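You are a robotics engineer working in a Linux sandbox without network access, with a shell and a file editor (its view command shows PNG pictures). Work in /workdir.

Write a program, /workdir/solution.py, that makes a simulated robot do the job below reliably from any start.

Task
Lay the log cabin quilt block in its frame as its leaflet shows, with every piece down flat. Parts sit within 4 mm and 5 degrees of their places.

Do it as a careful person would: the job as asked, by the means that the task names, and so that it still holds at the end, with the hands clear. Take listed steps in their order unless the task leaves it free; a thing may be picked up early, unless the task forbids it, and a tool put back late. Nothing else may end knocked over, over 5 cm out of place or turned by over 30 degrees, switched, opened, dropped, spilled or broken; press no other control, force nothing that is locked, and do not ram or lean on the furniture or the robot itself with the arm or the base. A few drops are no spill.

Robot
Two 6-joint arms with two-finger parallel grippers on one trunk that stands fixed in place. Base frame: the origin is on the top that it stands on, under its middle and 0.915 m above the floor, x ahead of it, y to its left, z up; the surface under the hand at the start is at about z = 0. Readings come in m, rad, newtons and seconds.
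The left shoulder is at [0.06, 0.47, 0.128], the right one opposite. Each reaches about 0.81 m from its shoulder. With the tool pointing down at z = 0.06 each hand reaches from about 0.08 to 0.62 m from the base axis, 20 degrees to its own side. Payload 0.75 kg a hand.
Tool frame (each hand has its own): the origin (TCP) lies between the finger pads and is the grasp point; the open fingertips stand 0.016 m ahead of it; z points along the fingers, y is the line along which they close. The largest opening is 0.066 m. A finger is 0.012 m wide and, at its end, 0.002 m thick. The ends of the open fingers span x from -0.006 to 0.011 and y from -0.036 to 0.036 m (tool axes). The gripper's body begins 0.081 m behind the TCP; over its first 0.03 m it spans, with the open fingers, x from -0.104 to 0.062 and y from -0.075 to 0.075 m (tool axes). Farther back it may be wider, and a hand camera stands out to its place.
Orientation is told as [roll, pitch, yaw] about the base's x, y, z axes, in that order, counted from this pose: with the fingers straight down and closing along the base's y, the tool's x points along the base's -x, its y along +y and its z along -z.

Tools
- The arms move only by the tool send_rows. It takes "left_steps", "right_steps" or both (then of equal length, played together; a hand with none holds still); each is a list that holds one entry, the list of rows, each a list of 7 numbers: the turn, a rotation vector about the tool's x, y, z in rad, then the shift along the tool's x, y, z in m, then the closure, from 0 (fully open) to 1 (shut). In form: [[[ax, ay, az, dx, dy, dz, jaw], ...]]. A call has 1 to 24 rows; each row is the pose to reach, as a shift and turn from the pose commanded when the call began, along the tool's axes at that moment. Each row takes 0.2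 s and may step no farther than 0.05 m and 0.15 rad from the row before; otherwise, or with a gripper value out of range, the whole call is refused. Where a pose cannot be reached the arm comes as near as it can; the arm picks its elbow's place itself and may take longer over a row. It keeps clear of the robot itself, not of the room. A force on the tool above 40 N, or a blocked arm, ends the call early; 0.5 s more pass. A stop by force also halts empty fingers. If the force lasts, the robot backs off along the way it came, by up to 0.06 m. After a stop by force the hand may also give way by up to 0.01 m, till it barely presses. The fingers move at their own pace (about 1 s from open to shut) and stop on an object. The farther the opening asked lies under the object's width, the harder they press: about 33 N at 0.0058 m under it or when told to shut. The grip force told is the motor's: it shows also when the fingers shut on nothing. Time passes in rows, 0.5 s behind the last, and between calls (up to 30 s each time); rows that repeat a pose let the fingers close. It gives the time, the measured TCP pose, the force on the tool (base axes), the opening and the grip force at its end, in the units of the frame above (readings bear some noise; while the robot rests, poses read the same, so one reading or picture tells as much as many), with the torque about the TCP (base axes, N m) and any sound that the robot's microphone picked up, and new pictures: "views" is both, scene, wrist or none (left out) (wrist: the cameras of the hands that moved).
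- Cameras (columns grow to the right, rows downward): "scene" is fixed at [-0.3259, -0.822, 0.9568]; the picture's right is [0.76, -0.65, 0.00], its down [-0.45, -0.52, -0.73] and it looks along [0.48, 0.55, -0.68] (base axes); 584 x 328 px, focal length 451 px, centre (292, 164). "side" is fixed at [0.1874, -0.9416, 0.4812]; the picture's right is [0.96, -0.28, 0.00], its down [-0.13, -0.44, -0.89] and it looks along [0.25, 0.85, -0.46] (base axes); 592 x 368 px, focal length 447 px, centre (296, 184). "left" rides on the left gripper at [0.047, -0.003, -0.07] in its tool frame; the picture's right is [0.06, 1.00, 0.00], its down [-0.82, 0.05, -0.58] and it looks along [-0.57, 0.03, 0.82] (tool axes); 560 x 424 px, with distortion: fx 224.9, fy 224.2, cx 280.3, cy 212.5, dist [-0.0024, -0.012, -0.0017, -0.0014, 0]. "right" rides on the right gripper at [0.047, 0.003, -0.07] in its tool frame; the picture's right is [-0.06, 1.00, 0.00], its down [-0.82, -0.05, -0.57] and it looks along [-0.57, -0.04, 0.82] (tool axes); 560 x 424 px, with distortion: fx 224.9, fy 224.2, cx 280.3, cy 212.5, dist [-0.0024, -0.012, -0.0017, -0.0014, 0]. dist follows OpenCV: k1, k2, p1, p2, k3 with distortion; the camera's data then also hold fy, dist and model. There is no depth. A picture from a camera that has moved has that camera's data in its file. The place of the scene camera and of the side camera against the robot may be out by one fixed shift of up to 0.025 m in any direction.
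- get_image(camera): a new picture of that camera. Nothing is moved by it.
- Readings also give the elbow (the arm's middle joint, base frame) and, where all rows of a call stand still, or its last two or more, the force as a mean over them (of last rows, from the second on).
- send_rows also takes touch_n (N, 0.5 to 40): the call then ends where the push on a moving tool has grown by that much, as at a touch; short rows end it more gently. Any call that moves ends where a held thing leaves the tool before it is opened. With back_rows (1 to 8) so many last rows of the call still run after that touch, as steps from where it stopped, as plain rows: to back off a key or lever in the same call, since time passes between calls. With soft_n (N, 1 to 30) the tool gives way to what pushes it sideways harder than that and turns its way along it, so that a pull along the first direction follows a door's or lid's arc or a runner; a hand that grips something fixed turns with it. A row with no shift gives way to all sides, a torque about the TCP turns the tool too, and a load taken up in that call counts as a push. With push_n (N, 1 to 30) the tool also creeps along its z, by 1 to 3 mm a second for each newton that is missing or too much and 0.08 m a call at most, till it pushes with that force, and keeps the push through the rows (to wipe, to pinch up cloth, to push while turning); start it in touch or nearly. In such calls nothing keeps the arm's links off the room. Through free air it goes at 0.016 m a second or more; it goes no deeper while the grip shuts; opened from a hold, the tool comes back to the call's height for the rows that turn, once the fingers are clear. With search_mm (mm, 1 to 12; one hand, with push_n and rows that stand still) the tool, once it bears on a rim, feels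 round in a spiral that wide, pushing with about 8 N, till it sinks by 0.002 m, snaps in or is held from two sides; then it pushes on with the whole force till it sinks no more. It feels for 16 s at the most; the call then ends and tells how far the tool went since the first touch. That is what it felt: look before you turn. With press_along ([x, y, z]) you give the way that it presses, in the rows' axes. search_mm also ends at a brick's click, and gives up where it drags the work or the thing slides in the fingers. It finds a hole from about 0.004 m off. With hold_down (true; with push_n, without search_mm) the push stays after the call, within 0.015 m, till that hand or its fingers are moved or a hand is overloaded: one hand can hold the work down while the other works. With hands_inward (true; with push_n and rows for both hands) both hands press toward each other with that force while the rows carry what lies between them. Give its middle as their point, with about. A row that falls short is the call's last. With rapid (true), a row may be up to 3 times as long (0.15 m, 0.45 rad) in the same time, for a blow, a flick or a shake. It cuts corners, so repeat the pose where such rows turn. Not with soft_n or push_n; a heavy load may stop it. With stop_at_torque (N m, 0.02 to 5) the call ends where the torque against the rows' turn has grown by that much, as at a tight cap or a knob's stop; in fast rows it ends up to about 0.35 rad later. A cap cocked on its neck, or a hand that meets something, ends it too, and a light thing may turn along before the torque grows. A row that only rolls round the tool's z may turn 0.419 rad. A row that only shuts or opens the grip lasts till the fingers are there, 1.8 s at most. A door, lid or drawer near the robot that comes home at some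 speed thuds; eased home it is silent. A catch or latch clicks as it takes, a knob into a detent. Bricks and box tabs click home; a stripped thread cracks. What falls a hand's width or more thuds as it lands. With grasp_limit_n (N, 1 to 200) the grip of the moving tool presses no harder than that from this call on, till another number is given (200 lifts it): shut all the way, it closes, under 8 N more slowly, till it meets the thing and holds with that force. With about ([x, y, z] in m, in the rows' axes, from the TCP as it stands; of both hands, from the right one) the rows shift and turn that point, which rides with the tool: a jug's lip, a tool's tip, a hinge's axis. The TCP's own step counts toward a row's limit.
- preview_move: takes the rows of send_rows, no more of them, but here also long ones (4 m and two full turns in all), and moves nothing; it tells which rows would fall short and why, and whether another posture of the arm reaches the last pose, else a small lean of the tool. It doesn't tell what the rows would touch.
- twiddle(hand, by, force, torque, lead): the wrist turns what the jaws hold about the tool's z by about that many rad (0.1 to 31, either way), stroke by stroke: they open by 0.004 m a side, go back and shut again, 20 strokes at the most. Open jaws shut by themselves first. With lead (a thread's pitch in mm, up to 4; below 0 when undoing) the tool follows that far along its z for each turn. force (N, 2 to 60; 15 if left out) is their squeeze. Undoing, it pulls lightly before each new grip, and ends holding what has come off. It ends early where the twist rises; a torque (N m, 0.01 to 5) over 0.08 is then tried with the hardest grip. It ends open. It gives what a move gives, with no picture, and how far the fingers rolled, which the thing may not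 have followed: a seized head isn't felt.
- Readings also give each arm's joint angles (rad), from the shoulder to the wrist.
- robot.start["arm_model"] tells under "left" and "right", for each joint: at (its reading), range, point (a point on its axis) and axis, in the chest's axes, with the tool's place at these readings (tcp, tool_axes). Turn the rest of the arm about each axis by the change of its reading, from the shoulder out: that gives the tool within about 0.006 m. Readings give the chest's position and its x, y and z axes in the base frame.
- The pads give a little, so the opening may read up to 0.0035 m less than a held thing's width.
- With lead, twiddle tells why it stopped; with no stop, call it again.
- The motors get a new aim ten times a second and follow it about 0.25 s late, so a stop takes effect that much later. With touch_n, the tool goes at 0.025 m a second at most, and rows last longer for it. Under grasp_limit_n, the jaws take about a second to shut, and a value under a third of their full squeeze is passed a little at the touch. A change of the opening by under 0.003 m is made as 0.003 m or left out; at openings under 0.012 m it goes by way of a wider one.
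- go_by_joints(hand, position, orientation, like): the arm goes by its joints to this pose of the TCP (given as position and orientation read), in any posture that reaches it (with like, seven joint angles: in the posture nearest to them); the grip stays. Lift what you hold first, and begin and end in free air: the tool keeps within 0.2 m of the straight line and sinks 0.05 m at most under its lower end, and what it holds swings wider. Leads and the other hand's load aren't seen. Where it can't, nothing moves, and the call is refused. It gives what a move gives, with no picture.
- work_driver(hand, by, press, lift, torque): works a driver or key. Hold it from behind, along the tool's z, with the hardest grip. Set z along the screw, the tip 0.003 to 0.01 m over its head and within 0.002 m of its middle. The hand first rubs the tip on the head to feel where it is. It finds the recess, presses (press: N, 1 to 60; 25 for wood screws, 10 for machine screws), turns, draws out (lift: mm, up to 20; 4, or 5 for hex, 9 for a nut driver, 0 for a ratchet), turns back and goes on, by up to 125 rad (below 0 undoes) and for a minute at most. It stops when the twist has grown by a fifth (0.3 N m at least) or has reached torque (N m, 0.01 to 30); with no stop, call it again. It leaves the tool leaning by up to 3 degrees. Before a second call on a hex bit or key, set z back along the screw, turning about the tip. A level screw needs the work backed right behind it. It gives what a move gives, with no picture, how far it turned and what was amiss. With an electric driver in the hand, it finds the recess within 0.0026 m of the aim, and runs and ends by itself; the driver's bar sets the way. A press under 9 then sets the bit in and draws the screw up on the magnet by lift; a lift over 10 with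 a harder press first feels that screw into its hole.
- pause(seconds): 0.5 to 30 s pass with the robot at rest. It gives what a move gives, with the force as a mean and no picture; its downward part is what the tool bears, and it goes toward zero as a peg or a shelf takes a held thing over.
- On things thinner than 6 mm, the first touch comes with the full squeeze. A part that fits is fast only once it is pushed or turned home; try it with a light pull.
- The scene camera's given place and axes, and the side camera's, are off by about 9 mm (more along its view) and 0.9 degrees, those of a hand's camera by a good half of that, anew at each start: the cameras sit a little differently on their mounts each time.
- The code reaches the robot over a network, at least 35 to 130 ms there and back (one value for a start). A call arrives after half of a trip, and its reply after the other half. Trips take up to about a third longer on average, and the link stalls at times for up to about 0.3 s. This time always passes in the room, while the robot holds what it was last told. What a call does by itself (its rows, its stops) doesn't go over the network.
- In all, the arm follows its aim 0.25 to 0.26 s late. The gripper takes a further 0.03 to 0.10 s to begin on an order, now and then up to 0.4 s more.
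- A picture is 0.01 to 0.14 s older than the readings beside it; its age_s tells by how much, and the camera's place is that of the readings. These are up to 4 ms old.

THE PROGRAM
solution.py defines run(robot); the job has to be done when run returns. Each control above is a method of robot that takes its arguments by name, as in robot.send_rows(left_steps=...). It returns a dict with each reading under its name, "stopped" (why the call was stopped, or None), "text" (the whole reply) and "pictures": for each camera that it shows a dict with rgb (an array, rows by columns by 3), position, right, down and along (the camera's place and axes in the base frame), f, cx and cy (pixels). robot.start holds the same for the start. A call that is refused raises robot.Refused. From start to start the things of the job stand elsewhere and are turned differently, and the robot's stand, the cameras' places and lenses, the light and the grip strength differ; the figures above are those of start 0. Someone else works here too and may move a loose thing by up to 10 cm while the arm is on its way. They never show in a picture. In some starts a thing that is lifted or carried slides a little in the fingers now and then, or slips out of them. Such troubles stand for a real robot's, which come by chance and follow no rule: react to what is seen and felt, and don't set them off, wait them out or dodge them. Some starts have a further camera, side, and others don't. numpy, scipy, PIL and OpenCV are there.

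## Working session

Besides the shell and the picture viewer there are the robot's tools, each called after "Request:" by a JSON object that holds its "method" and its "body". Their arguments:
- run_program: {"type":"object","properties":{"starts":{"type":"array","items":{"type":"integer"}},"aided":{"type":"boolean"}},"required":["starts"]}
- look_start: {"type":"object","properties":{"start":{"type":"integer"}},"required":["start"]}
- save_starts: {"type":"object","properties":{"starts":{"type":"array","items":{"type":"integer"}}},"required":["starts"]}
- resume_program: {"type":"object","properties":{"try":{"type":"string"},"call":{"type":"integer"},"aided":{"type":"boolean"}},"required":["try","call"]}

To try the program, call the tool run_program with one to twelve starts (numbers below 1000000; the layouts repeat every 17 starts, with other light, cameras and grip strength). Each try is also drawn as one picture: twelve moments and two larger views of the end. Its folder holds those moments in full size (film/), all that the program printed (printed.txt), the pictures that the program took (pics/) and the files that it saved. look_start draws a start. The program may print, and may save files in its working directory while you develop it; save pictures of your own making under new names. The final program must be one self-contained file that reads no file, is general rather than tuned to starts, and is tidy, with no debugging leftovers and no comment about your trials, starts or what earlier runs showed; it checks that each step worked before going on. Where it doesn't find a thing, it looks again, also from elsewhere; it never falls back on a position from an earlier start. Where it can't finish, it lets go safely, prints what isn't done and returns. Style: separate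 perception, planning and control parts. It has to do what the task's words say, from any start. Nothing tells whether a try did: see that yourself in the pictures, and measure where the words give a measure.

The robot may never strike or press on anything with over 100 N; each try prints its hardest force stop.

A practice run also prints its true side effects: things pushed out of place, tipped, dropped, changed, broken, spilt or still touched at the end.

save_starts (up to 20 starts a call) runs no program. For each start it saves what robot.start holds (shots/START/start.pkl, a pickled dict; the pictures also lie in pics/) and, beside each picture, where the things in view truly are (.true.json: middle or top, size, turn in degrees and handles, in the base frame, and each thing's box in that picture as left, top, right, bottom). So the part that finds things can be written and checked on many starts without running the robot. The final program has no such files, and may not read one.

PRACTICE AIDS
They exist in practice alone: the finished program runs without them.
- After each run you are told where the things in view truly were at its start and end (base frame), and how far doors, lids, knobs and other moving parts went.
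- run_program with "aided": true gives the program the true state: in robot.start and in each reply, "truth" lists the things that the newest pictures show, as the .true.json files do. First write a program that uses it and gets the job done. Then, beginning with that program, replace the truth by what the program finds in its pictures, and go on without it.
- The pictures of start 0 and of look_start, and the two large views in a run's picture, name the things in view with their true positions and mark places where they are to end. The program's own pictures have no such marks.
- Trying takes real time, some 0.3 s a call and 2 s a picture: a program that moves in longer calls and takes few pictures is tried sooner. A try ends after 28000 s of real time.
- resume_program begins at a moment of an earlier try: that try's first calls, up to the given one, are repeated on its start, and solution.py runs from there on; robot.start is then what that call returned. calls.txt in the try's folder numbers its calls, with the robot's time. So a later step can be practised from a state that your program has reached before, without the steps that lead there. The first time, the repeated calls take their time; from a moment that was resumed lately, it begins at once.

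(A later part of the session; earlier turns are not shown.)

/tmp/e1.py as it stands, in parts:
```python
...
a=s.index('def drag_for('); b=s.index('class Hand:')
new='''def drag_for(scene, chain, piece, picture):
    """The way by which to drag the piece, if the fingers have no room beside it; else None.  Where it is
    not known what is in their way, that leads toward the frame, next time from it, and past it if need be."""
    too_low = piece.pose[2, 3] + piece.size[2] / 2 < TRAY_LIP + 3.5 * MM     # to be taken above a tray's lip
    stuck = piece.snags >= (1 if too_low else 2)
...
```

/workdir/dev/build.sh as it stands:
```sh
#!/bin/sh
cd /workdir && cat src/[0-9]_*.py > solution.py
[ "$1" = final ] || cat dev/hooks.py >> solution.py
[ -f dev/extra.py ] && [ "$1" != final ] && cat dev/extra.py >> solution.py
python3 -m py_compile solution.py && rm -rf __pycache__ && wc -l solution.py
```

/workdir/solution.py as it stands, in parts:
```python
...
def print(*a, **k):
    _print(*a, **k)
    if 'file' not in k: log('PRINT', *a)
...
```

View /workdir/v/o.jpg

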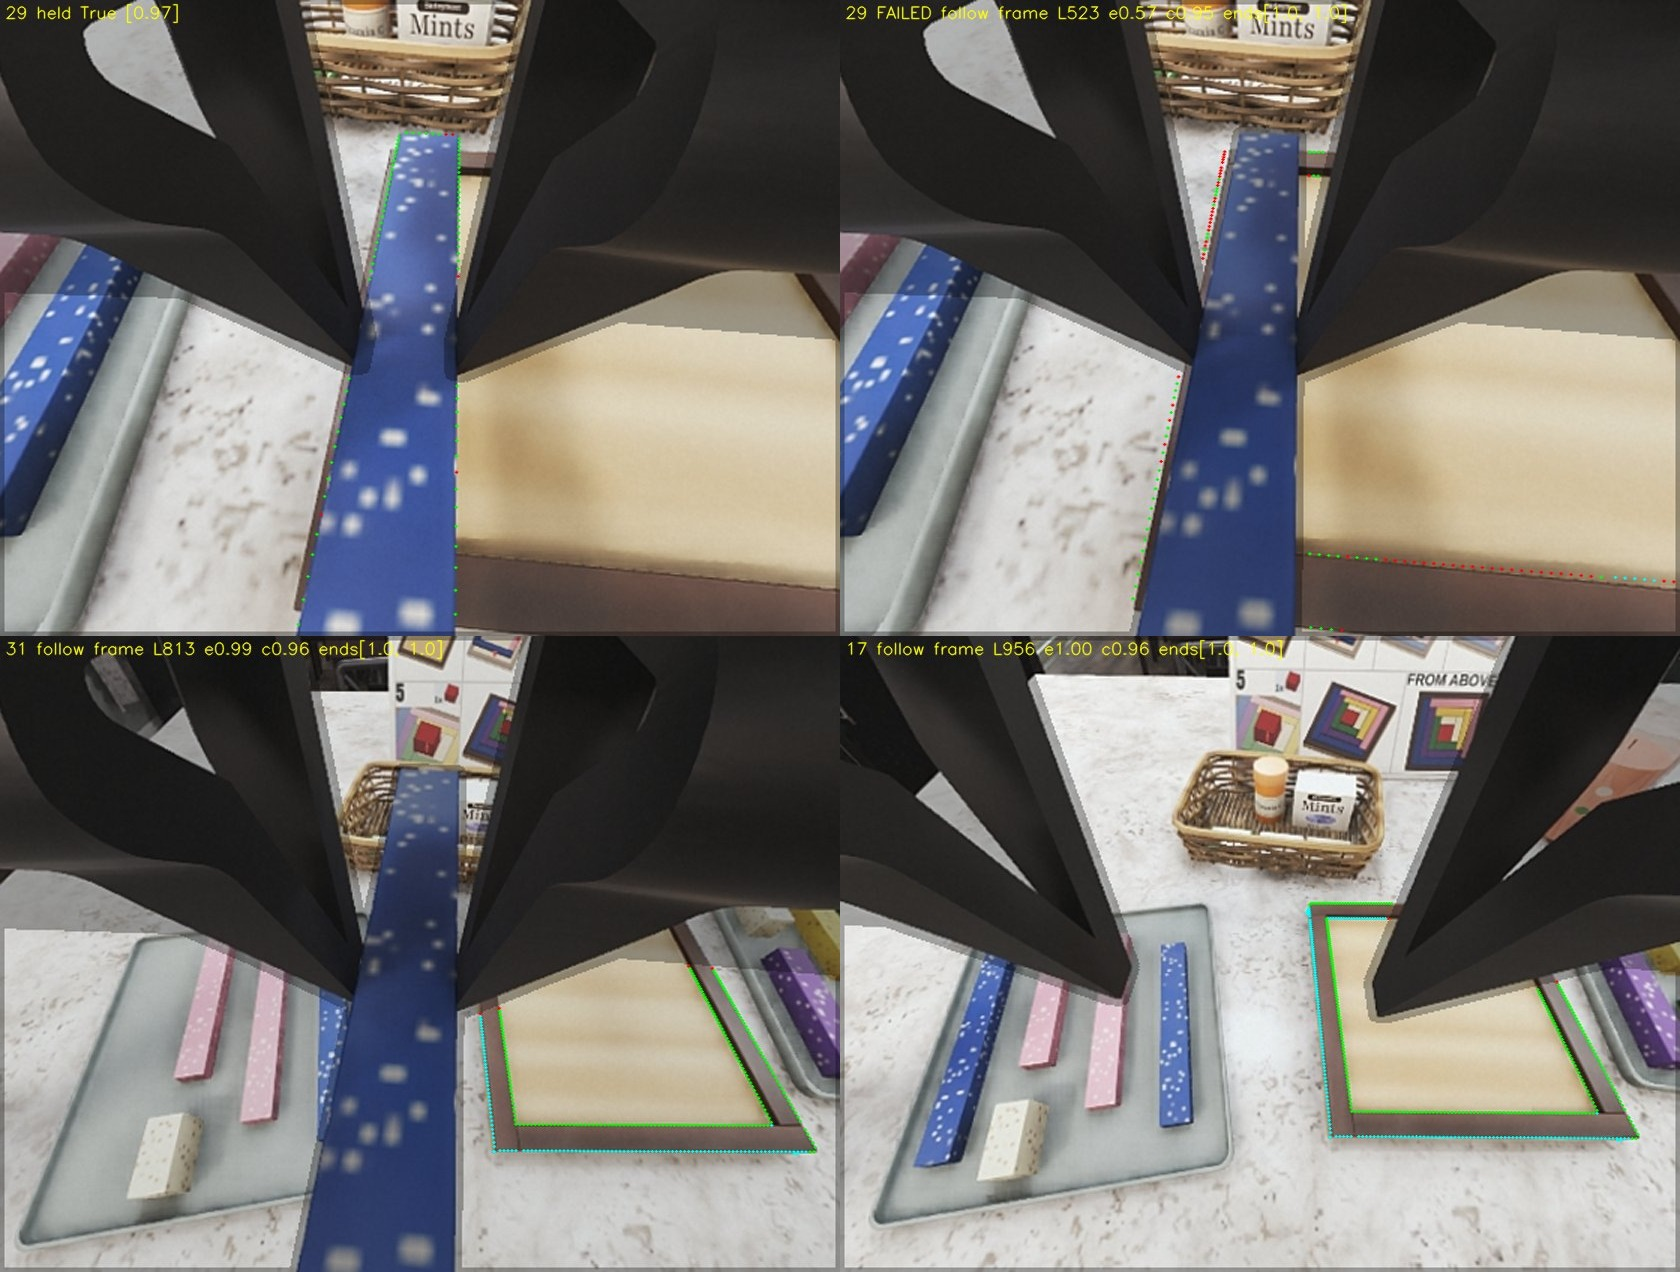

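```bash
cd /workdir; export OMP_NUM_THREADS=1; cat src/4_control.py; dev/build.sh final; awk 'length>120{print FILENAME": "FNR}' solution.py; python3 - <<'E'
import ast,re,collections
src=open('/workdir/solution.py').read(); t=ast.parse(src)
words=collections.Counter(re.findall(r'[A-Za-z_]\w*',src))
names=set()
for n in ast.walk(t):
    if isinstance(n,(ast.FunctionDef,ast.ClassDef)): names.add(n.name)
    if isinstance(n,ast.Name) and isinstance(n.ctx,ast.Store): names.add(n.id)
    if isinstance(n,ast.Attribute) and isinstance(n.ctx,ast.Store): names.add(n.attr)
    if isinstance(n,ast.alias): names.add((n.asname or n.name).split('.')[0])
print('once only:',[n for n in names if words[n]<2])
for f in ast.walk(t):
    if isinstance(f,ast.FunctionDef):
        loads={n.id for n in ast.walk(f) if isinstance(n,ast.Name) and isinstance(n.ctx,ast.Load)}
        st={n.id for n in ast.walk(f) if isinstance(n,ast.Name) and isinstance(n.ctx,ast.Store)}|{a.arg for a in f.args.args}
        u=st-loads-{'_','self'}
        if u: print(f.name,u)
E
grep -n "print(\|open(\|pickle\|import " solution.py; cat dev/smoke.py
```

```text
# ======================================================================================
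# Control
# ======================================================================================

class Arm:
    """Moves one hand to true poses.

    Each soft joint only moves once its command leads it by enough to overcome weight and
    friction, so the rows carry that lead.  The last row of a move leads by the weight alone, so
    that the joints do not creep on.
    """

    WIDEST = 0.066
    FAST, SLOW, GENTLE = 28 * MM, 12 * MM, 3 * MM       # mean way per row
    TURN_PER_METRE = 3.2                                # a row's turn per way

    def __init__(self, robot, side):
        self.robot, self.side = robot, side
        self.chain = Chain(robot.start, side)
        self.calibration = Calibration(self.chain)
        self.reply = robot.start
        self.command = None                 # the pose last sent; unknown at first and after a stop
        self.closure = 0.0
        self.learnt = np.zeros((2, 6))      # additions to the leads, backward and forward
        self._misses = np.zeros((2, 6))     # how far the joints fell short in the last move, likewise

    @property
    def angles(self):
        return self.chain.angles_in(self.reply)

    @property
    def tool(self):
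        return self.calibration.tool(self.angles)

    @property
    def opening(self):
        return self.reply[self.side + '_opening']

    def _command_for(self, angles, directions):
        """The pose to send for these angles, the joints moving backward (-1), forward (1) or not."""
        reach = norm((self.chain.forward(angles)[0][:3, 3] - self.chain.shoulder)[:2])
        backward, forward = self.learnt + 1e-3 * np.array([[-3, -1.5 - 87 * reach, -13, -2.5, -4, -3],
                                                           [3, 9.5 - 29 * reach, 0.5, 2.5, 5, 3]])
        return self.chain.forward(angles + (backward + forward + directions * (forward - backward)) / 2)[0]

    def _path(self, goals, pace):
        """Poses a row apart, easing into and out of each goal."""
        path = [self.tool]
        for goal in goals:
            first = path[-1]
            step = difference(goal, first)
            rows = int(np.ceil(max(norm(step[:3]), norm(step[3:]) / self.TURN_PER_METRE) / pace)) + 1
            path += [displaced(first, step * (1 - np.cos(np.pi * row / rows)) / 2) for row in range(1, rows + 1)]
        return path[1:]

    def _follow(self, goals, pace):
        angles = [self.angles]
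        for tool in self._path(goals, pace):
            angles.append(self.calibration.angles_for(tool, angles[-1]))
        changes = np.diff(angles, axis=0)
        directions = np.sign(changes) * (abs(changes) > 1e-4)
        commands = [self._command_for(*row) for row in zip(angles, np.vstack([directions[0], directions]))]
        self._send(commands + [commands[-1], self._command_for(angles[-1], 0)])
        self._misses = (angles[-1] - self.angles) * (directions[-1] == np.c_[[-1, 1]])

    def _send(self, commands):
        poses = [self.command]
        for command in commands:
            first = poses[-1]
            step = difference(command, first)
            parts = int(max(norm(step[:3]) / 0.049, norm(step[3:]) / 0.147)) + 1
            poses += [displaced(first, step * (part + 1) / parts) for part in range(parts)]
        for batch in np.array_split(poses[1:], np.ceil((len(poses) - 1) / 24)):
            self._rows([[*turn_of(step), *step[:3, 3]] for step in inv(self.command) @ batch])
            self.command = batch[-1]

    def _rows(self, rows):
        rows = [[*map(float, row), self.closure] for row in rows]
        self._call(self.robot.send_rows, views='none', **{self.side + '_steps': [rows]})

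    def _call(self, control, **arguments):
        try:
            self.reply = control(**arguments)
            trouble = self.reply['stopped'] or ('out of reach' if 'out of reach' in self.reply['text'] else None)
        except self.robot.Refused as refusal:
            trouble = refusal
        if trouble:
            self.command = None
            raise (OutOfReach if trouble == 'out of reach' else Mishap)(f'the {self.side} arm stopped: {trouble}')

    def move(self, *goals, pace=FAST, within=None):
        """Goes through the poses; in free air, within tells how near to settle at the last."""
        self._follow(goals, pace)
        if within:
            self.settle(goals[-1], within)

    def settle(self, goal, within):
        """Corrects the last move, which has to have ended in free air, and learns from its miss."""
        for _ in range(4):
            self.learnt = np.clip(self.learnt + 0.15 * self._misses, -6e-3, 6e-3)
            miss = difference(goal, self.tool)
            if max(abs(miss[:3]).max(), 0.1 * abs(miss[3:]).max()) < within:
                break
            self._follow([goal], self.GENTLE)

    def regain(self, rise, yaws):
        """Rises to free air and levels the hand by the joints, within a range of yaws.  After that
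        the command is known."""
        if rise > 10 * MM:
            self.command = self._command_for(self.angles, 0)
            self._follow([self.chain.drawn_in(shift(z=rise) @ self.tool)], self.SLOW)
        reading = read_tool(self.reply, self.side)
        yaw = float(np.clip(yaw_of(reading @ FINGERS_DOWN), *yaws))
        goal = self.chain.drawn_in(level(reading[:3, 3] + (0, 0, 10 * MM), yaw) @ FINGERS_DOWN)
        self._call(self.robot.go_by_joints, hand=self.side, position=goal[:3, 3].tolist(),
                   orientation=[0.0, 0.0, yaw], like=list(self.reply[self.side + '_joint angles']))
        self.command = goal

    def set_fingers(self, opening, wait=True):
        """Sets the opening at once, or else during the next move."""
        self.closure = float(np.clip(1 - opening / self.WIDEST, 0, 1))
        if wait:
            self._rows([np.zeros(6)])

    def photograph(self):
        """The last readings together with a new picture."""
        return {**self.reply, 'pictures': self.robot.get_image(camera=self.side)['pictures']}
2009 solution.py
once only: []
matches {'score'}
6:from collections import namedtuple
7:from functools import partial
8:from itertools import product
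9:from operator import itemgetter
11:import cv2
12:import numpy as np
13:from numpy.linalg import inv, norm
14:from scipy.ndimage import gaussian_filter1d
15:from scipy.spatial.transform import Rotation
1056:    def _follow_print(self, picture, piece):
1065:        if self._follow_print(picture, piece):
1076:        if not self._follow_print(picture, piece):
1965:                print(f'Mishap: {trouble}.')
2002:        print('The quilt block is laid.')
2005:        print(f'Not done, as {reason}.  Not laid: {missing or "nothing"}.')
2009:        print(f'The hands are not clear, as {reason}.')
# runs solution.py against a kinematic stand-in that hands out the pictures of a recorded run in order
exec(open('/workdir/dev/lib.py').read())
import tempfile
rb=Replay(sys.argv[1]); d=tempfile.mkdtemp(); os.chdir(d); G={}
exec(compile(open('/workdir/solution.py').read(),'solution.py','exec'),G)
try: G['run'](rb)
except KeyboardInterrupt as e: print(e)
print(d,rb.n,len(rb.replies))
```

```bash
cd /workdir; export OMP_NUM_THREADS=1; pkill -f snap.py; (python3 dev/smoke.py 037_start202 > /tmp/s1.txt 2>&1 &); python3 dev/smoke.py 037_start200; sleep 20; cat /tmp/s1.txt
```

```text
diverged at 110
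/tmp/tmpphu102mj 110 477
diverged at 66
/tmp/tmpr7m6z3f2 66 467
```

```bash
cd /workdir; export OMP_NUM_THREADS=1; dev/build.sh; (python3 dev/smoke.py 037_start202 > /tmp/s1.txt 2>&1 &); python3 dev/smoke.py 037_start200 | tail -5; sleep 10; tail -4 /tmp/s1.txt; d=$(tail -1 /tmp/s1.txt | cut -d' ' -f1); tail -8 $d/log.txt | cut -c1-170; dev/build.sh final
```

```text
2169 solution.py
Mishap: forced drop.
Mishap: forced drop.
Mishap: forced drop.
The quilt block is laid.
/tmp/tmpbxcy4hzx 477 477
2009 solution.py
tail: cannot open '/log.txt' for reading: No such file or directory
```

```bash
cd /workdir; sleep 45; tail -4 /tmp/s1.txt; d=$(tail -1 /tmp/s1.txt | cut -d' ' -f1); tail -8 $d/log.txt | cut -c1-170; tail -22 solution.py; cp -r src dev/src_038; cp solution.py dev/solution_038.py
```

```text
Mishap: forced drop.
Mishap: forced drop.
diverged at 282
/tmp/tmp9wrw2qra 282 467
[277   583]   find_piece find_anyhow {'ends': 1} long purple log 1.2461669746318589 (array([ 303.8, -260.7,   25. ]), array([-0.9, -2.5, -0.1]), '', 'SIDE', 3)
[277   583]   find_piece find_on_tray {'ends': 2} short purple log 1.4776518434830936 (array([ 293.4, -260.5,   15.3]), array([ 0.,  0., -0.]), '', '', 0)
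[278   592]   move r [ 240. -370.  300.] 0 miss [  14.   109.3 -196.2    0.1   -0.1   -0.2] calls 1 op 39.0
[279   592]   find_piece find_anyhow {'ends': 0} long purple log 0 0
[280   596]   move r [170. -50. 220.] 0 miss [ 133.4 -209.3 -154.6   -0.7   -1.4   -0.1] calls 1 op 39.0
[281   596]   find_piece find_anyhow {'ends': 0} long purple log 0 0
[282   600]   move r [280. -60. 220.] 0 miss [  26.2 -200.6 -162.9   -0.4   -1.5   -0.2] calls 1 op 39.0
[282   600] cpu 139
            self.persist(self.lay, piece)
        self.persist(self.inspect)

    def leave(self):
        if self.holder:
            self.set_down()
        for hand in self.hands:
            self.park(hand)


def run(robot):
    job = Job(robot)
    try:
        job.work()
        print('The quilt block is laid.')
    except Unfinished as reason:
        missing = ', '.join(piece.name for piece in job.scene.pieces if not piece.laid)
        print(f'Not done, as {reason}.  Not laid: {missing or "nothing"}.')
    try:
        job.persist(job.leave)
    except Unfinished as reason:
        print(f'The hands are not clear, as {reason}.')
```

Request:
{"method": "run_program", "body": {"starts": [300,301,302,303,304,305,306,307,308,309,310,311]}}

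```text
start 300: the program ran to its end; ended at 988 s after 440 calls; force stops 0; side effects: none; picture: runs/038_start300/film.png
truly, at the start (base frame, m): quilt block frame middle [0.226, -0.076, 0.012], turned -93.0 degrees; long blue log middle [0.252, 0.3, 0.013], turned -5.0 degrees; short blue log middle [0.223, 0.122, 0.013], turned -5.0 degrees; long pink log middle [0.251, 0.18, 0.013], turned -5.0 degrees; short pink log middle [0.286, 0.237, 0.013], turned -5.0 degrees; long purple log middle [0.393, -0.462, 0.017], turned 23.0 degrees; short purple log middle [0.235, -0.333, 0.017], turned 23.0 degrees; long yellow log middle [0.356, -0.347, 0.017], turned 23.0 degrees; short yellow log middle [0.269, -0.449, 0.017], turned 23.0 degrees; long green log middle [0.391, -0.398, 0.021], turned 23.0 degrees; short green log middle [0.235, -0.398, 0.021], turned 23.0 degrees; long cream log middle [0.355, -0.282, 0.021], turned 23.0 degrees; short cream log middle [0.155, 0.249, 0.021], turned -5.0 degrees; red hearth square middle [0.271, -0.514, 0.025], turned 23.0 degrees; short log tray middle [0.32, -0.398, 0.007], turned -67.0 degrees; sugar packet middle [0.52, 0.031, 0.01], turned -98.0 degrees
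truly, at the end (base frame, m): quilt block frame middle [0.226, -0.076, 0.012], turned -93.0 degrees; long blue log middle [0.231, 0.012, 0.024], turned -3.0 degrees; short blue log middle [0.137, -0.083, 0.024], turned 87.0 degrees; long pink log middle [0.233, -0.165, 0.024], turned -3.0 degrees; short pink log middle [0.314, -0.081, 0.024], turned 87.0 degrees; long purple log middle [0.23, -0.013, 0.028], turned -3.0 degrees; short purple log middle [0.161, -0.087, 0.028], turned 87.0 degrees; long yellow log middle [0.235, -0.141, 0.028], turned -3.0 degrees; short yellow log middle [0.289, -0.08, 0.028], turned 87.0 degrees; long green log middle [0.227, -0.037, 0.032], turned -3.0 degrees; short green log middle [0.186, -0.087, 0.032], turned 87.0 degrees; long cream log middle [0.355, -0.282, 0.021], turned 23.0 degrees; short cream log middle [0.257, 0.303, 0.021], turned -3.0 degrees; red hearth square middle [0.271, -0.514, 0.025], turned 23.0 degrees; long log tray middle [0.243, 0.208, 0.007], turned -95.0 degrees; short log tray middle [0.32, -0.398, 0.007], turned -67.0 degrees
truly, parts that move: second island drawer slides from 0 (shut) to 400 (open) mm: 0 at the start, 0 to 0 on the way, 0 at the end
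Mishap: the short green log is not where it was.
Mishap: the long cream log is not seen in the fingers.
Mishap: the long cream log is not where it was.
Mishap: the long cream log is not where it was.
Mishap: the long cream log is not where it was.
Mishap: the long cream log is not where it was.
Mishap: the long cream log is not where it was.
Mishap: the long cream log is not where it was.
Mishap: the long cream log is not where it was.
Mishap: the long cream log is not where it was.
Mishap: the long cream log is not where it was.
Mishap: the long cream log is not where it was.
Mishap: the long cream log is not where it was.
Not done, as the long cream log is not where it was.  Not laid: long cream log, short cream log, red hearth square.

start 301: the program ran to its end; ended at 678 s after 397 calls; force stops 0; side effects: none; picture: runs/038_start301/film.png
truly, at the start (base frame, m): quilt block frame middle [0.283, -0.09, 0.012], turned -101.0 degrees; long blue log middle [0.291, 0.309, 0.013], turned -8.0 degrees; short blue log middle [0.255, 0.132, 0.013], turned -8.0 degrees; long pink log middle [0.285, 0.189, 0.013], turned -8.0 degrees; short pink log middle [0.323, 0.244, 0.013], turned -8.0 degrees; long purple log middle [0.349, -0.489, 0.017], turned -1.0 degrees; short purple log middle [0.256, -0.307, 0.017], turned -1.0 degrees; long yellow log middle [0.361, -0.369, 0.017], turned -1.0 degrees; short yellow log middle [0.241, -0.427, 0.017], turned -1.0 degrees; long green log middle [0.373, -0.429, 0.021], turned -1.0 degrees; short green log middle [0.23, -0.367, 0.021], turned -1.0 degrees; long cream log middle [0.387, -0.309, 0.021], turned -1.0 degrees; short cream log middle [0.192, 0.262, 0.021], turned -8.0 degrees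; red hearth square middle [0.216, -0.487, 0.025], turned -1.0 degrees; short log tray middle [0.307, -0.401, 0.007], turned -91.0 degrees; long log tray middle [0.279, 0.217, 0.007], turned -98.0 degrees
truly, at the end (base frame, m): quilt block frame middle [0.283, -0.089, 0.012], turned -101.0 degrees; long blue log middle [0.299, -0.002, 0.024], turned -11.0 degrees; short blue log middle [0.194, -0.084, 0.024], turned 79.0 degrees; long pink log middle [0.278, -0.178, 0.024], turned -11.0 degrees; short pink log middle [0.37, -0.107, 0.024], turned 79.0 degrees; long purple log middle [0.294, -0.026, 0.028], turned -11.0 degrees; short purple log middle [0.218, -0.09, 0.028], turned 79.0 degrees; long yellow log middle [0.282, -0.154, 0.028], turned -11.0 degrees; short yellow log middle [0.346, -0.101, 0.028], turned 79.0 degrees; long green log middle [0.29, -0.051, 0.032], turned -11.0 degrees; short green log middle [0.242, -0.094, 0.032], turned 79.0 degrees; long cream log middle [0.288, -0.13, 0.032], turned -11.0 degrees; short cream log middle [0.322, -0.096, 0.032], turned 79.0 degrees; red hearth square middle [0.284, -0.089, 0.036], turned -12.0 degrees; short log tray middle [0.307, -0.401, 0.007], turned -91.0 degrees; long log tray middle [0.279, 0.217, 0.007], turned -98.0 degrees
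truly, parts that move: first island drawer slides from 0 (shut) to 400 (open) mm: 0 at the start, 0 to 0 on the way, 0 at the end; second island drawer slides from 0 (shut) to 400 (open) mm: 0 at the start, 0 to 0 on the way, 0 at the end
The quilt block is laid.

start 302: the program ran to its end; ended at 659 s after 393 calls; force stops 0; side effects: none; picture: runs/038_start302/film.png
truly, at the start (base frame, m): quilt block frame middle [0.294, -0.08, 0.012], turned -92.0 degrees; long blue log middle [0.26, 0.294, 0.013], turned 7.0 degrees; short blue log middle [0.269, 0.114, 0.013], turned 7.0 degrees; long pink log middle [0.284, 0.176, 0.013], turned 7.0 degrees; short pink log middle [0.307, 0.239, 0.013], turned 7.0 degrees; long purple log middle [0.345, -0.452, 0.017], turned 1.0 degrees; short purple log middle [0.244, -0.274, 0.017], turned 1.0 degrees; long yellow log middle [0.352, -0.332, 0.017], turned 1.0 degrees; short yellow log middle [0.234, -0.395, 0.017], turned 1.0 degrees; long green log middle [0.366, -0.391, 0.021], turned 1.0 degrees; short green log middle [0.221, -0.335, 0.021], turned 1.0 degrees; long cream log middle [0.375, -0.271, 0.021], turned 1.0 degrees; short cream log middle [0.176, 0.224, 0.021], turned 7.0 degrees; red hearth square middle [0.212, -0.455, 0.025], turned 1.0 degrees; short log tray middle [0.3, -0.366, 0.007], turned -89.0 degrees; sugar packet middle [0.52, 0.031, 0.01], turned -98.0 degrees
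truly, at the end (base frame, m): quilt block frame middle [0.294, -0.08, 0.012], turned -92.0 degrees; long blue log middle [0.296, 0.008, 0.024], turned -2.0 degrees; short blue log middle [0.205, -0.09, 0.024], turned 88.0 degrees; long pink log middle [0.303, -0.168, 0.024], turned -2.0 degrees; short pink log middle [0.382, -0.082, 0.024], turned 88.0 degrees; long purple log middle [0.296, -0.016, 0.028], turned -2.0 degrees; short purple log middle [0.23, -0.09, 0.028], turned 88.0 degrees; long yellow log middle [0.304, -0.144, 0.028], turned -2.0 degrees; short yellow log middle [0.357, -0.081, 0.028], turned 88.0 degrees; long green log middle [0.295, -0.041, 0.032], turned -2.0 degrees; short green log middle [0.254, -0.09, 0.032], turned 88.0 degrees; long cream log middle [0.304, -0.119, 0.032], turned -2.0 degrees; short cream log middle [0.333, -0.081, 0.032], turned 88.0 degrees; red hearth square middle [0.293, -0.08, 0.036], turned -2.0 degrees; short log tray middle [0.3, -0.366, 0.007], turned -89.0 degrees; long log tray middle [0.271, 0.202, 0.007], turned -83.0 degrees
truly, parts that move: first island drawer slides from 0 (shut) to 400 (open) mm: 0 at the start, 0 to 0 on the way, 0 at the end; second island drawer slides from 0 (shut) to 400 (open) mm: 0 at the start, 0 to 0 on the way, 0 at the end
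The quilt block is laid.

start 303: the program ran to its end; ended at 770 s after 442 calls; force stops 0; side effects: none; picture: runs/038_start303/film.png
truly, at the start (base frame, m): quilt block frame middle [0.247, -0.1, 0.012], turned 169.0 degrees; long blue log middle [0.255, 0.301, 0.013], turned -11.0 degrees; short blue log middle [0.21, 0.127, 0.013], turned -11.0 degrees; long pink log middle [0.243, 0.181, 0.013], turned -11.0 degrees; short pink log middle [0.283, 0.235, 0.013], turned -11.0 degrees; long purple log middle [0.382, -0.486, 0.017], turned 7.0 degrees; short purple log middle [0.265, -0.319, 0.017], turned 7.0 degrees; long yellow log middle [0.377, -0.365, 0.017], turned 7.0 degrees; short yellow log middle [0.266, -0.439, 0.017], turned 7.0 degrees; long green log middle [0.397, -0.423, 0.021], turned 7.0 degrees; short green log middle [0.247, -0.381, 0.021], turned 7.0 degrees; long cream log middle [0.395, -0.303, 0.021], turned 7.0 degrees; short cream log middle [0.154, 0.26, 0.021], turned -11.0 degrees; red hearth square middle [0.25, -0.502, 0.025], turned 7.0 degrees; short log tray middle [0.329, -0.405, 0.007], turned -83.0 degrees; sugar packet middle [0.52, 0.031, 0.01], turned -98.0 degrees
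truly, at the end (base frame, m): quilt block frame middle [0.248, -0.1, 0.012], turned 169.0 degrees; long blue log middle [0.265, -0.014, 0.024], turned -11.0 degrees; short blue log middle [0.159, -0.096, 0.024], turned 79.0 degrees; long pink log middle [0.243, -0.189, 0.024], turned -11.0 degrees; short pink log middle [0.335, -0.118, 0.024], turned 79.0 degrees; long purple log middle [0.26, -0.038, 0.028], turned -11.0 degrees; short purple log middle [0.183, -0.099, 0.028], turned 79.0 degrees; long yellow log middle [0.247, -0.165, 0.028], turned -11.0 degrees; short yellow log middle [0.311, -0.113, 0.028], turned 79.0 degrees; long green log middle [0.254, -0.062, 0.032], turned -11.0 degrees; short green log middle [0.207, -0.105, 0.032], turned 79.0 degrees; long cream log middle [0.251, -0.141, 0.032], turned -11.0 degrees; short cream log middle [0.287, -0.108, 0.032], turned 79.0 degrees; red hearth square middle [0.25, -0.101, 0.036], turned -11.0 degrees; long log tray middle [0.238, 0.21, 0.007], turned -101.0 degrees; short log tray middle [0.329, -0.405, 0.007], turned -83.0 degrees
Mishap: the right arm stopped: stopped in row 7 (right hand): the held thing left the tool; the commanded pose is now the measured one.
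Mishap: an end of the short purple log is caught on the wall.
Mishap: the right arm stopped: stopped in row 7 (right hand): the held thing left the tool; the commanded pose is now the measured one.
The quilt block is laid.

start 304: the program ran to its end; ended at 707 s after 404 calls; force stops 0; side effects: none; picture: runs/038_start304/film.png
truly, at the start (base frame, m): quilt block frame middle [0.244, -0.08, 0.012], turned -86.0 degrees; long blue log middle [0.241, 0.316, 0.013], turned 2.0 degrees; short blue log middle [0.235, 0.135, 0.013], turned 2.0 degrees; long pink log middle [0.255, 0.196, 0.013], turned 2.0 degrees; short pink log middle [0.283, 0.257, 0.013], turned 2.0 degrees; long purple log middle [0.394, -0.442, 0.017], turned 1.0 degrees; short purple log middle [0.296, -0.262, 0.017], turned 1.0 degrees; long yellow log middle [0.402, -0.321, 0.017], turned 1.0 degrees; short yellow log middle [0.284, -0.383, 0.017], turned 1.0 degrees; long green log middle [0.416, -0.381, 0.021], turned 1.0 degrees; short green log middle [0.271, -0.323, 0.021], turned 1.0 degrees; long cream log middle [0.427, -0.261, 0.021], turned 1.0 degrees; short cream log middle [0.151, 0.252, 0.021], turned 2.0 degrees; red hearth square middle [0.261, -0.443, 0.025], turned 1.0 degrees; long log tray middle [0.244, 0.223, 0.007], turned -88.0 degrees; sugar packet middle [0.52, 0.031, 0.01], turned -98.0 degrees
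truly, at the end (base frame, m): quilt block frame middle [0.244, -0.079, 0.012], turned -86.0 degrees; long blue log middle [0.239, 0.009, 0.024], turned 4.0 degrees; short blue log middle [0.157, -0.098, 0.024], turned 94.0 degrees; long pink log middle [0.262, -0.166, 0.024], turned 4.0 degrees; short pink log middle [0.332, -0.073, 0.024], turned 94.0 degrees; long purple log middle [0.24, -0.015, 0.028], turned 4.0 degrees; short purple log middle [0.181, -0.094, 0.028], turned 94.0 degrees; long yellow log middle [0.26, -0.142, 0.028], turned 4.0 degrees; short yellow log middle [0.308, -0.074, 0.028], turned 94.0 degrees; long green log middle [0.242, -0.04, 0.032], turned 4.0 degrees; short green log middle [0.206, -0.096, 0.032], turned 94.0 degrees; long cream log middle [0.259, -0.117, 0.032], turned 4.0 degrees; short cream log middle [0.283, -0.076, 0.032], turned 94.0 degrees; red hearth square middle [0.243, -0.08, 0.036], turned 4.0 degrees; long log tray middle [0.244, 0.223, 0.007], turned -88.0 degrees; short log tray middle [0.35, -0.355, 0.007], turned -89.0 degrees
truly, parts that move: second island drawer slides from 0 (shut) to 400 (open) mm: 0 at the start, 0 to 0 on the way, 0 at the end
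The quilt block is laid.

start 305: the program ran to its end; ended at 702 s after 405 calls; force stops 0; side effects: none; picture: runs/038_start305/film.png
truly, at the start (base frame, m): quilt block frame middle [0.217, -0.081, 0.012], turned -99.0 degrees; long blue log middle [0.232, 0.321, 0.013], turned 14.0 degrees; short blue log middle [0.264, 0.143, 0.013], turned 14.0 degrees; long pink log middle [0.271, 0.207, 0.013], turned 14.0 degrees; short pink log middle [0.286, 0.272, 0.013], turned 14.0 degrees; long purple log middle [0.385, -0.48, 0.017], turned 8.0 degrees; short purple log middle [0.264, -0.316, 0.017], turned 8.0 degrees; long yellow log middle [0.378, -0.36, 0.017], turned 8.0 degrees; short yellow log middle [0.269, -0.436, 0.017], turned 8.0 degrees; long green log middle [0.399, -0.417, 0.021], turned 8.0 degrees; short green log middle [0.248, -0.379, 0.021], turned 8.0 degrees; long cream log middle [0.394, -0.297, 0.021], turned 8.0 degrees; short cream log middle [0.157, 0.241, 0.021], turned 14.0 degrees; red hearth square middle [0.254, -0.499, 0.025], turned 8.0 degrees; sugar packet middle [0.52, 0.031, 0.01], turned -98.0 degrees; cocoa packet middle [0.511, -0.034, 0.01], turned -98.0 degrees
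truly, at the end (base frame, m): quilt block frame middle [0.217, -0.081, 0.012], turned -99.0 degrees; long blue log middle [0.232, 0.006, 0.024], turned -9.0 degrees; short blue log middle [0.128, -0.079, 0.024], turned 81.0 degrees; long pink log middle [0.216, -0.171, 0.024], turned -9.0 degrees; short pink log middle [0.304, -0.096, 0.024], turned 81.0 degrees; long purple log middle [0.229, -0.019, 0.028], turned -9.0 degrees; short purple log middle [0.153, -0.083, 0.028], turned 81.0 degrees; long yellow log middle [0.22, -0.146, 0.028], turned -9.0 degrees; short yellow log middle [0.28, -0.092, 0.028], turned 81.0 degrees; long green log middle [0.225, -0.043, 0.032], turned -9.0 degrees; short green log middle [0.177, -0.087, 0.032], turned 81.0 degrees; long cream log middle [0.224, -0.122, 0.032], turned -9.0 degrees; short cream log middle [0.256, -0.089, 0.032], turned 81.0 degrees; red hearth square middle [0.22, -0.082, 0.036], turned -9.0 degrees; long log tray middle [0.255, 0.231, 0.007], turned -76.0 degrees; short log tray middle [0.33, -0.4, 0.007], turned -82.0 degrees
truly, parts that move: first island drawer slides from 0 (shut) to 400 (open) mm: 0 at the start, 0 to 0 on the way, 0 at the end; second island drawer slides from 0 (shut) to 400 (open) mm: 0 at the start, 0 to 0 on the way, 0 at the end
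The quilt block is laid.

start 306: the program ran to its end; ended at 695 s after 408 calls; force stops 0; side effects: none; picture: runs/038_start306/film.png
truly, at the start (base frame, m): quilt block frame middle [0.255, -0.1, 0.012], turned -1.0 degrees; long blue log middle [0.259, 0.295, 0.013], turned 1.0 degrees; short blue log middle [0.251, 0.114, 0.013], turned 1.0 degrees; long pink log middle [0.272, 0.175, 0.013], turned 1.0 degrees; short pink log middle [0.3, 0.235, 0.013], turned 1.0 degrees; long purple log middle [0.372, -0.479, 0.017], turned 7.0 degrees; short purple log middle [0.255, -0.312, 0.017], turned 7.0 degrees; long yellow log middle [0.367, -0.359, 0.017], turned 7.0 degrees; short yellow log middle [0.256, -0.433, 0.017], turned 7.0 degrees; long green log middle [0.387, -0.417, 0.021], turned 7.0 degrees; short green log middle [0.237, -0.375, 0.021], turned 7.0 degrees; long cream log middle [0.385, -0.297, 0.021], turned 7.0 degrees; short cream log middle [0.168, 0.233, 0.021], turned 1.0 degrees; red hearth square middle [0.24, -0.495, 0.025], turned 7.0 degrees; short log tray middle [0.319, -0.398, 0.007], turned -83.0 degrees; long log tray middle [0.261, 0.202, 0.007], turned -89.0 degrees
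truly, at the end (base frame, m): quilt block frame middle [0.255, -0.1, 0.012], turned -1.0 degrees; long blue log middle [0.257, -0.011, 0.024], turned -1.0 degrees; short blue log middle [0.167, -0.11, 0.024], turned 89.0 degrees; long pink log middle [0.265, -0.188, 0.024], turned -1.0 degrees; short pink log middle [0.343, -0.101, 0.024], turned 89.0 degrees; long purple log middle [0.258, -0.036, 0.028], turned -1.0 degrees; short purple log middle [0.191, -0.11, 0.028], turned 89.0 degrees; long yellow log middle [0.265, -0.164, 0.028], turned -1.0 degrees; short yellow log middle [0.319, -0.102, 0.028], turned 89.0 degrees; long green log middle [0.257, -0.061, 0.032], turned -1.0 degrees; short green log middle [0.216, -0.113, 0.032], turned 89.0 degrees; long cream log middle [0.266, -0.139, 0.032], turned -1.0 degrees; short cream log middle [0.294, -0.1, 0.032], turned 89.0 degrees; red hearth square middle [0.254, -0.1, 0.036], turned -2.0 degrees; long log tray middle [0.261, 0.202, 0.007], turned -89.0 degrees; short log tray middle [0.319, -0.398, 0.007], turned -83.0 degrees
truly, parts that move: first island drawer slides from 0 (shut) to 400 (open) mm: 0 at the start, 0 to 0 on the way, 0 at the end; second island drawer slides from 0 (shut) to 400 (open) mm: 0 at the start, 0 to 0 on the way, 0 at the end
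Mishap: the long yellow log does not go down.
The quilt block is laid.

start 307: the program ran to its end; ended at 667 s after 403 calls; force stops 0; side effects: none; picture: runs/038_start307/film.png
truly, at the start (base frame, m): quilt block frame middle [0.287, -0.096, 0.012], turned -9.0 degrees; long blue log middle [0.243, 0.298, 0.013], turned 1.0 degrees; short blue log middle [0.236, 0.118, 0.013], turned 1.0 degrees; long pink log middle [0.256, 0.178, 0.013], turned 1.0 degrees; short pink log middle [0.285, 0.239, 0.013], turned 1.0 degrees; long purple log middle [0.374, -0.503, 0.017], turned -1.0 degrees; short purple log middle [0.282, -0.322, 0.017], turned -1.0 degrees; long yellow log middle [0.387, -0.384, 0.017], turned -1.0 degrees; short yellow log middle [0.266, -0.441, 0.017], turned -1.0 degrees; long green log middle [0.398, -0.444, 0.021], turned -1.0 degrees; short green log middle [0.256, -0.381, 0.021], turned -1.0 degrees; long cream log middle [0.413, -0.324, 0.021], turned -1.0 degrees; short cream log middle [0.153, 0.236, 0.021], turned 1.0 degrees; red hearth square middle [0.241, -0.501, 0.025], turned -1.0 degrees; sugar packet middle [0.52, 0.031, 0.01], turned -98.0 degrees; cocoa packet middle [0.511, -0.034, 0.01], turned -98.0 degrees
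truly, at the end (base frame, m): quilt block frame middle [0.287, -0.096, 0.012], turned -9.0 degrees; long blue log middle [0.301, -0.009, 0.024], turned -9.0 degrees; short blue log middle [0.198, -0.095, 0.024], turned 81.0 degrees; long pink log middle [0.285, -0.186, 0.024], turned -9.0 degrees; short pink log middle [0.374, -0.109, 0.024], turned 81.0 degrees; long purple log middle [0.297, -0.033, 0.028], turned -9.0 degrees; short purple log middle [0.222, -0.098, 0.028], turned 81.0 degrees; long yellow log middle [0.288, -0.161, 0.028], turned -9.0 degrees; short yellow log middle [0.35, -0.107, 0.028], turned 81.0 degrees; long green log middle [0.294, -0.058, 0.032], turned -9.0 degrees; short green log middle [0.246, -0.103, 0.032], turned 81.0 degrees; long cream log middle [0.292, -0.137, 0.032], turned -9.0 degrees; short cream log middle [0.326, -0.102, 0.032], turned 81.0 degrees; red hearth square middle [0.288, -0.097, 0.036], turned -10.0 degrees; long log tray middle [0.245, 0.205, 0.007], turned -89.0 degrees; short log tray middle [0.333, -0.416, 0.007], turned -91.0 degrees
truly, parts that move: first island drawer slides from 0 (shut) to 400 (open) mm: 0 at the start, 0 to 0 on the way, 0 at the end; second island drawer slides from 0 (shut) to 400 (open) mm: 0 at the start, 0 to 0 on the way, 0 at the end
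Mishap: the left arm stopped: stopped in row 9 (left hand): the held thing left the tool; the commanded pose is now the measured one.
The quilt block is laid.

start 308: the program ran to its end; ended at 685 s after 401 calls; force stops 0; side effects: none; picture: runs/038_start308/film.png
truly, at the start (base frame, m): quilt block frame middle [0.213, -0.119, 0.012], turned -88.0 degrees; long blue log middle [0.255, 0.303, 0.013], turned -10.0 degrees; short blue log middle [0.21, 0.129, 0.013], turned -10.0 degrees; long pink log middle [0.243, 0.184, 0.013], turned -10.0 degrees; short pink log middle [0.283, 0.237, 0.013], turned -10.0 degrees; long purple log middle [0.366, -0.49, 0.017], turned 11.0 degrees; short purple log middle [0.236, -0.333, 0.017], turned 11.0 degrees; long yellow log middle [0.352, -0.37, 0.017], turned 11.0 degrees; short yellow log middle [0.247, -0.453, 0.017], turned 11.0 degrees; long green log middle [0.376, -0.426, 0.021], turned 11.0 degrees; short green log middle [0.223, -0.396, 0.021], turned 11.0 degrees; long cream log middle [0.364, -0.306, 0.021], turned 11.0 degrees; short cream log middle [0.153, 0.261, 0.021], turned -10.0 degrees; red hearth square middle [0.235, -0.516, 0.025], turned 11.0 degrees; long log tray middle [0.238, 0.212, 0.007], turned -100.0 degrees; short log tray middle [0.306, -0.413, 0.007], turned -79.0 degrees
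truly, at the end (base frame, m): quilt block frame middle [0.213, -0.118, 0.012], turned -88.0 degrees; long blue log middle [0.21, -0.03, 0.024], turned 2.0 degrees; short blue log middle [0.125, -0.133, 0.024], turned 92.0 degrees; long pink log middle [0.228, -0.206, 0.024], turned 2.0 degrees; short pink log middle [0.301, -0.113, 0.024], turned 92.0 degrees; long purple log middle [0.211, -0.054, 0.028], turned 2.0 degrees; short purple log middle [0.15, -0.132, 0.028], turned 92.0 degrees; long yellow log middle [0.227, -0.181, 0.028], turned 2.0 degrees; short yellow log middle [0.277, -0.116, 0.028], turned 92.0 degrees; long green log middle [0.213, -0.079, 0.032], turned 2.0 degrees; short green log middle [0.174, -0.131, 0.032], turned 92.0 degrees; long cream log middle [0.227, -0.156, 0.032], turned 2.0 degrees; short cream log middle [0.252, -0.116, 0.032], turned 92.0 degrees; red hearth square middle [0.213, -0.119, 0.036], turned 3.0 degrees; long log tray middle [0.238, 0.212, 0.007], turned -100.0 degrees; short log tray middle [0.306, -0.413, 0.007], turned -79.0 degrees
The quilt block is laid.

start 309: the program ran to its end; ended at 685 s after 394 calls; force stops 0; side effects: none; picture: runs/038_start309/film.png
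truly, at the start (base frame, m): quilt block frame middle [0.291, -0.122, 0.012], turned -89.0 degrees; long blue log middle [0.243, 0.31, 0.013], turned 10.0 degrees; short blue log middle [0.262, 0.131, 0.013], turned 10.0 degrees; long pink log middle [0.274, 0.194, 0.013], turned 10.0 degrees; short pink log middle [0.293, 0.258, 0.013], turned 10.0 degrees; long purple log middle [0.371, -0.507, 0.017], turned -6.0 degrees; short purple log middle [0.295, -0.318, 0.017], turned -6.0 degrees; long yellow log middle [0.394, -0.389, 0.017], turned -6.0 degrees; short yellow log middle [0.269, -0.436, 0.017], turned -6.0 degrees; long green log middle [0.401, -0.45, 0.021], turned -6.0 degrees; short green log middle [0.264, -0.375, 0.021], turned -6.0 degrees; long cream log middle [0.425, -0.332, 0.021], turned -6.0 degrees; short cream log middle [0.163, 0.235, 0.021], turned 10.0 degrees; red hearth square middle [0.239, -0.493, 0.025], turned -6.0 degrees; jar candle middle [0.58, -0.377, 0.073], turned -90.0 degrees; sugar packet middle [0.52, 0.031, 0.01], turned -98.0 degrees
truly, at the end (base frame, m): quilt block frame middle [0.291, -0.12, 0.012], turned -89.0 degrees; long blue log middle [0.29, -0.032, 0.024], turned 1.0 degrees; short blue log middle [0.203, -0.134, 0.024], turned 91.0 degrees; long pink log middle [0.305, -0.208, 0.024], turned 1.0 degrees; short pink log middle [0.38, -0.118, 0.024], turned 91.0 degrees; long purple log middle [0.291, -0.056, 0.028], turned 1.0 degrees; short purple log middle [0.228, -0.133, 0.028], turned 91.0 degrees; long yellow log middle [0.303, -0.184, 0.028], turned 1.0 degrees; short yellow log middle [0.355, -0.12, 0.028], turned 91.0 degrees; long green log middle [0.291, -0.081, 0.032], turned 1.0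 degrees; short green log middle [0.252, -0.133, 0.032], turned 91.0 degrees; long cream log middle [0.304, -0.159, 0.032], turned 1.0 degrees; short cream log middle [0.33, -0.119, 0.032], turned 91.0 degrees; red hearth square middle [0.291, -0.121, 0.036], turned 1.0 degrees; long log tray middle [0.259, 0.218, 0.007], turned -80.0 degrees; short log tray middle [0.338, -0.416, 0.007], turned -96.0 degrees
The quilt block is laid.

start 310: the program ran to its end; ended at 661 s after 391 calls; force stops 0; side effects: none; picture: runs/038_start310/film.png
truly, at the start (base frame, m): quilt block frame middle [0.244, -0.083, 0.012], turned -96.0 degrees; long blue log middle [0.267, 0.321, 0.013], turned 0.0 degrees; short blue log middle [0.256, 0.141, 0.013], turned 0.0 degrees; long pink log middle [0.278, 0.201, 0.013], turned 0.0 degrees; short pink log middle [0.308, 0.261, 0.013], turned 0.0 degrees; long purple log middle [0.383, -0.482, 0.017], turned 10.0 degrees; short purple log middle [0.258, -0.321, 0.017], turned 10.0 degrees; long yellow log middle [0.373, -0.362, 0.017], turned 10.0 degrees; short yellow log middle [0.266, -0.442, 0.017], turned 10.0 degrees; long green log middle [0.396, -0.419, 0.021], turned 10.0 degrees; short green log middle [0.244, -0.384, 0.021], turned 10.0 degrees; long cream log middle [0.387, -0.299, 0.021], turned 10.0 degrees; short cream log middle [0.176, 0.26, 0.021], turned 0.0 degrees; red hearth square middle [0.252, -0.505, 0.025], turned 10.0 degrees; sugar packet middle [0.52, 0.031, 0.01], turned -98.0 degrees; short log tray middle [0.326, -0.404, 0.007], turned -80.0 degrees
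truly, at the end (base frame, m): quilt block frame middle [0.244, -0.083, 0.012], turned -96.0 degrees; long blue log middle [0.254, 0.005, 0.024], turned -6.0 degrees; short blue log middle [0.155, -0.085, 0.024], turned 84.0 degrees; long pink log middle [0.247, -0.172, 0.024], turned -6.0 degrees; short pink log middle [0.332, -0.092, 0.024], turned 84.0 degrees; long purple log middle [0.252, -0.019, 0.028], turned -6.0 degrees; short purple log middle [0.179, -0.087, 0.028], turned 84.0 degrees; long yellow log middle [0.249, -0.147, 0.028], turned -6.0 degrees; short yellow log middle [0.308, -0.089, 0.028], turned 84.0 degrees; long green log middle [0.249, -0.044, 0.032], turned -6.0 degrees; short green log middle [0.204, -0.091, 0.032], turned 84.0 degrees; long cream log middle [0.253, -0.123, 0.032], turned -7.0 degrees; short cream log middle [0.283, -0.087, 0.032], turned 83.0 degrees; red hearth square middle [0.244, -0.084, 0.036], turned -6.0 degrees; long log tray middle [0.268, 0.228, 0.007], turned -90.0 degrees; short log tray middle [0.326, -0.404, 0.007], turned -80.0 degrees
truly, parts that move: first island drawer slides from 0 (shut) to 400 (open) mm: 0 at the start, 0 to 0 on the way, 0 at the end; second island drawer slides from 0 (shut) to 400 (open) mm: 0 at the start, 0 to 0 on the way, 0 at the end
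The quilt block is laid.

start 311: the program ran to its end; ended at 686 s after 412 calls; force stops 0; side effects: none; picture: runs/038_start311/film.png
truly, at the start (base frame, m): quilt block frame middle [0.27, -0.075, 0.012], turned -89.0 degrees; long blue log middle [0.237, 0.292, 0.013], turned 3.0 degrees; short blue log middle [0.234, 0.111, 0.013], turned 3.0 degrees; long pink log middle [0.253, 0.173, 0.013], turned 3.0 degrees; short pink log middle [0.28, 0.234, 0.013], turned 3.0 degrees; long purple log middle [0.387, -0.445, 0.017], turned 1.0 degrees; short purple log middle [0.286, -0.267, 0.017], turned 1.0 degrees; long yellow log middle [0.394, -0.324, 0.017], turned 1.0 degrees; short yellow log middle [0.276, -0.387, 0.017], turned 1.0 degrees; long green log middle [0.408, -0.384, 0.021], turned 1.0 degrees; short green log middle [0.263, -0.328, 0.021], turned 1.0 degrees; long cream log middle [0.417, -0.264, 0.021], turned 1.0 degrees; short cream log middle [0.148, 0.227, 0.021], turned 3.0 degrees; red hearth square middle [0.254, -0.448, 0.025], turned 1.0 degrees; sugar packet middle [0.52, 0.031, 0.01], turned -98.0 degrees; cocoa packet middle [0.511, -0.034, 0.01], turned -98.0 degrees
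truly, at the end (base frame, m): quilt block frame middle [0.271, -0.075, 0.012], turned -89.0 degrees; long blue log middle [0.271, 0.014, 0.024], turned 1.0 degrees; short blue log middle [0.183, -0.089, 0.024], turned 91.0 degrees; long pink log middle [0.285, -0.163, 0.024], turned 1.0 degrees; short pink log middle [0.359, -0.072, 0.024], turned 91.0 degrees; long purple log middle [0.271, -0.011, 0.028], turned 1.0 degrees; short purple log middle [0.208, -0.088, 0.028], turned 91.0 degrees; long yellow log middle [0.283, -0.138, 0.028], turned 1.0 degrees; short yellow log middle [0.335, -0.074, 0.028], turned 91.0 degrees; long green log middle [0.272, -0.036, 0.032], turned 1.0 degrees; short green log middle [0.232, -0.088, 0.032], turned 91.0 degrees; long cream log middle [0.283, -0.114, 0.032], turned 1.0 degrees; short cream log middle [0.31, -0.075, 0.032], turned 91.0 degrees; red hearth square middle [0.271, -0.076, 0.036], turned 0.0 degrees; long log tray middle [0.242, 0.199, 0.007], turned -87.0 degrees; short log tray middle [0.341, -0.359, 0.007], turned -89.0 degrees
truly, parts that move: second island drawer slides from 0 (shut) to 400 (open) mm: 0 at the start, 0 to 0 on the way, 0 at the end
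The quilt block is laid.
```

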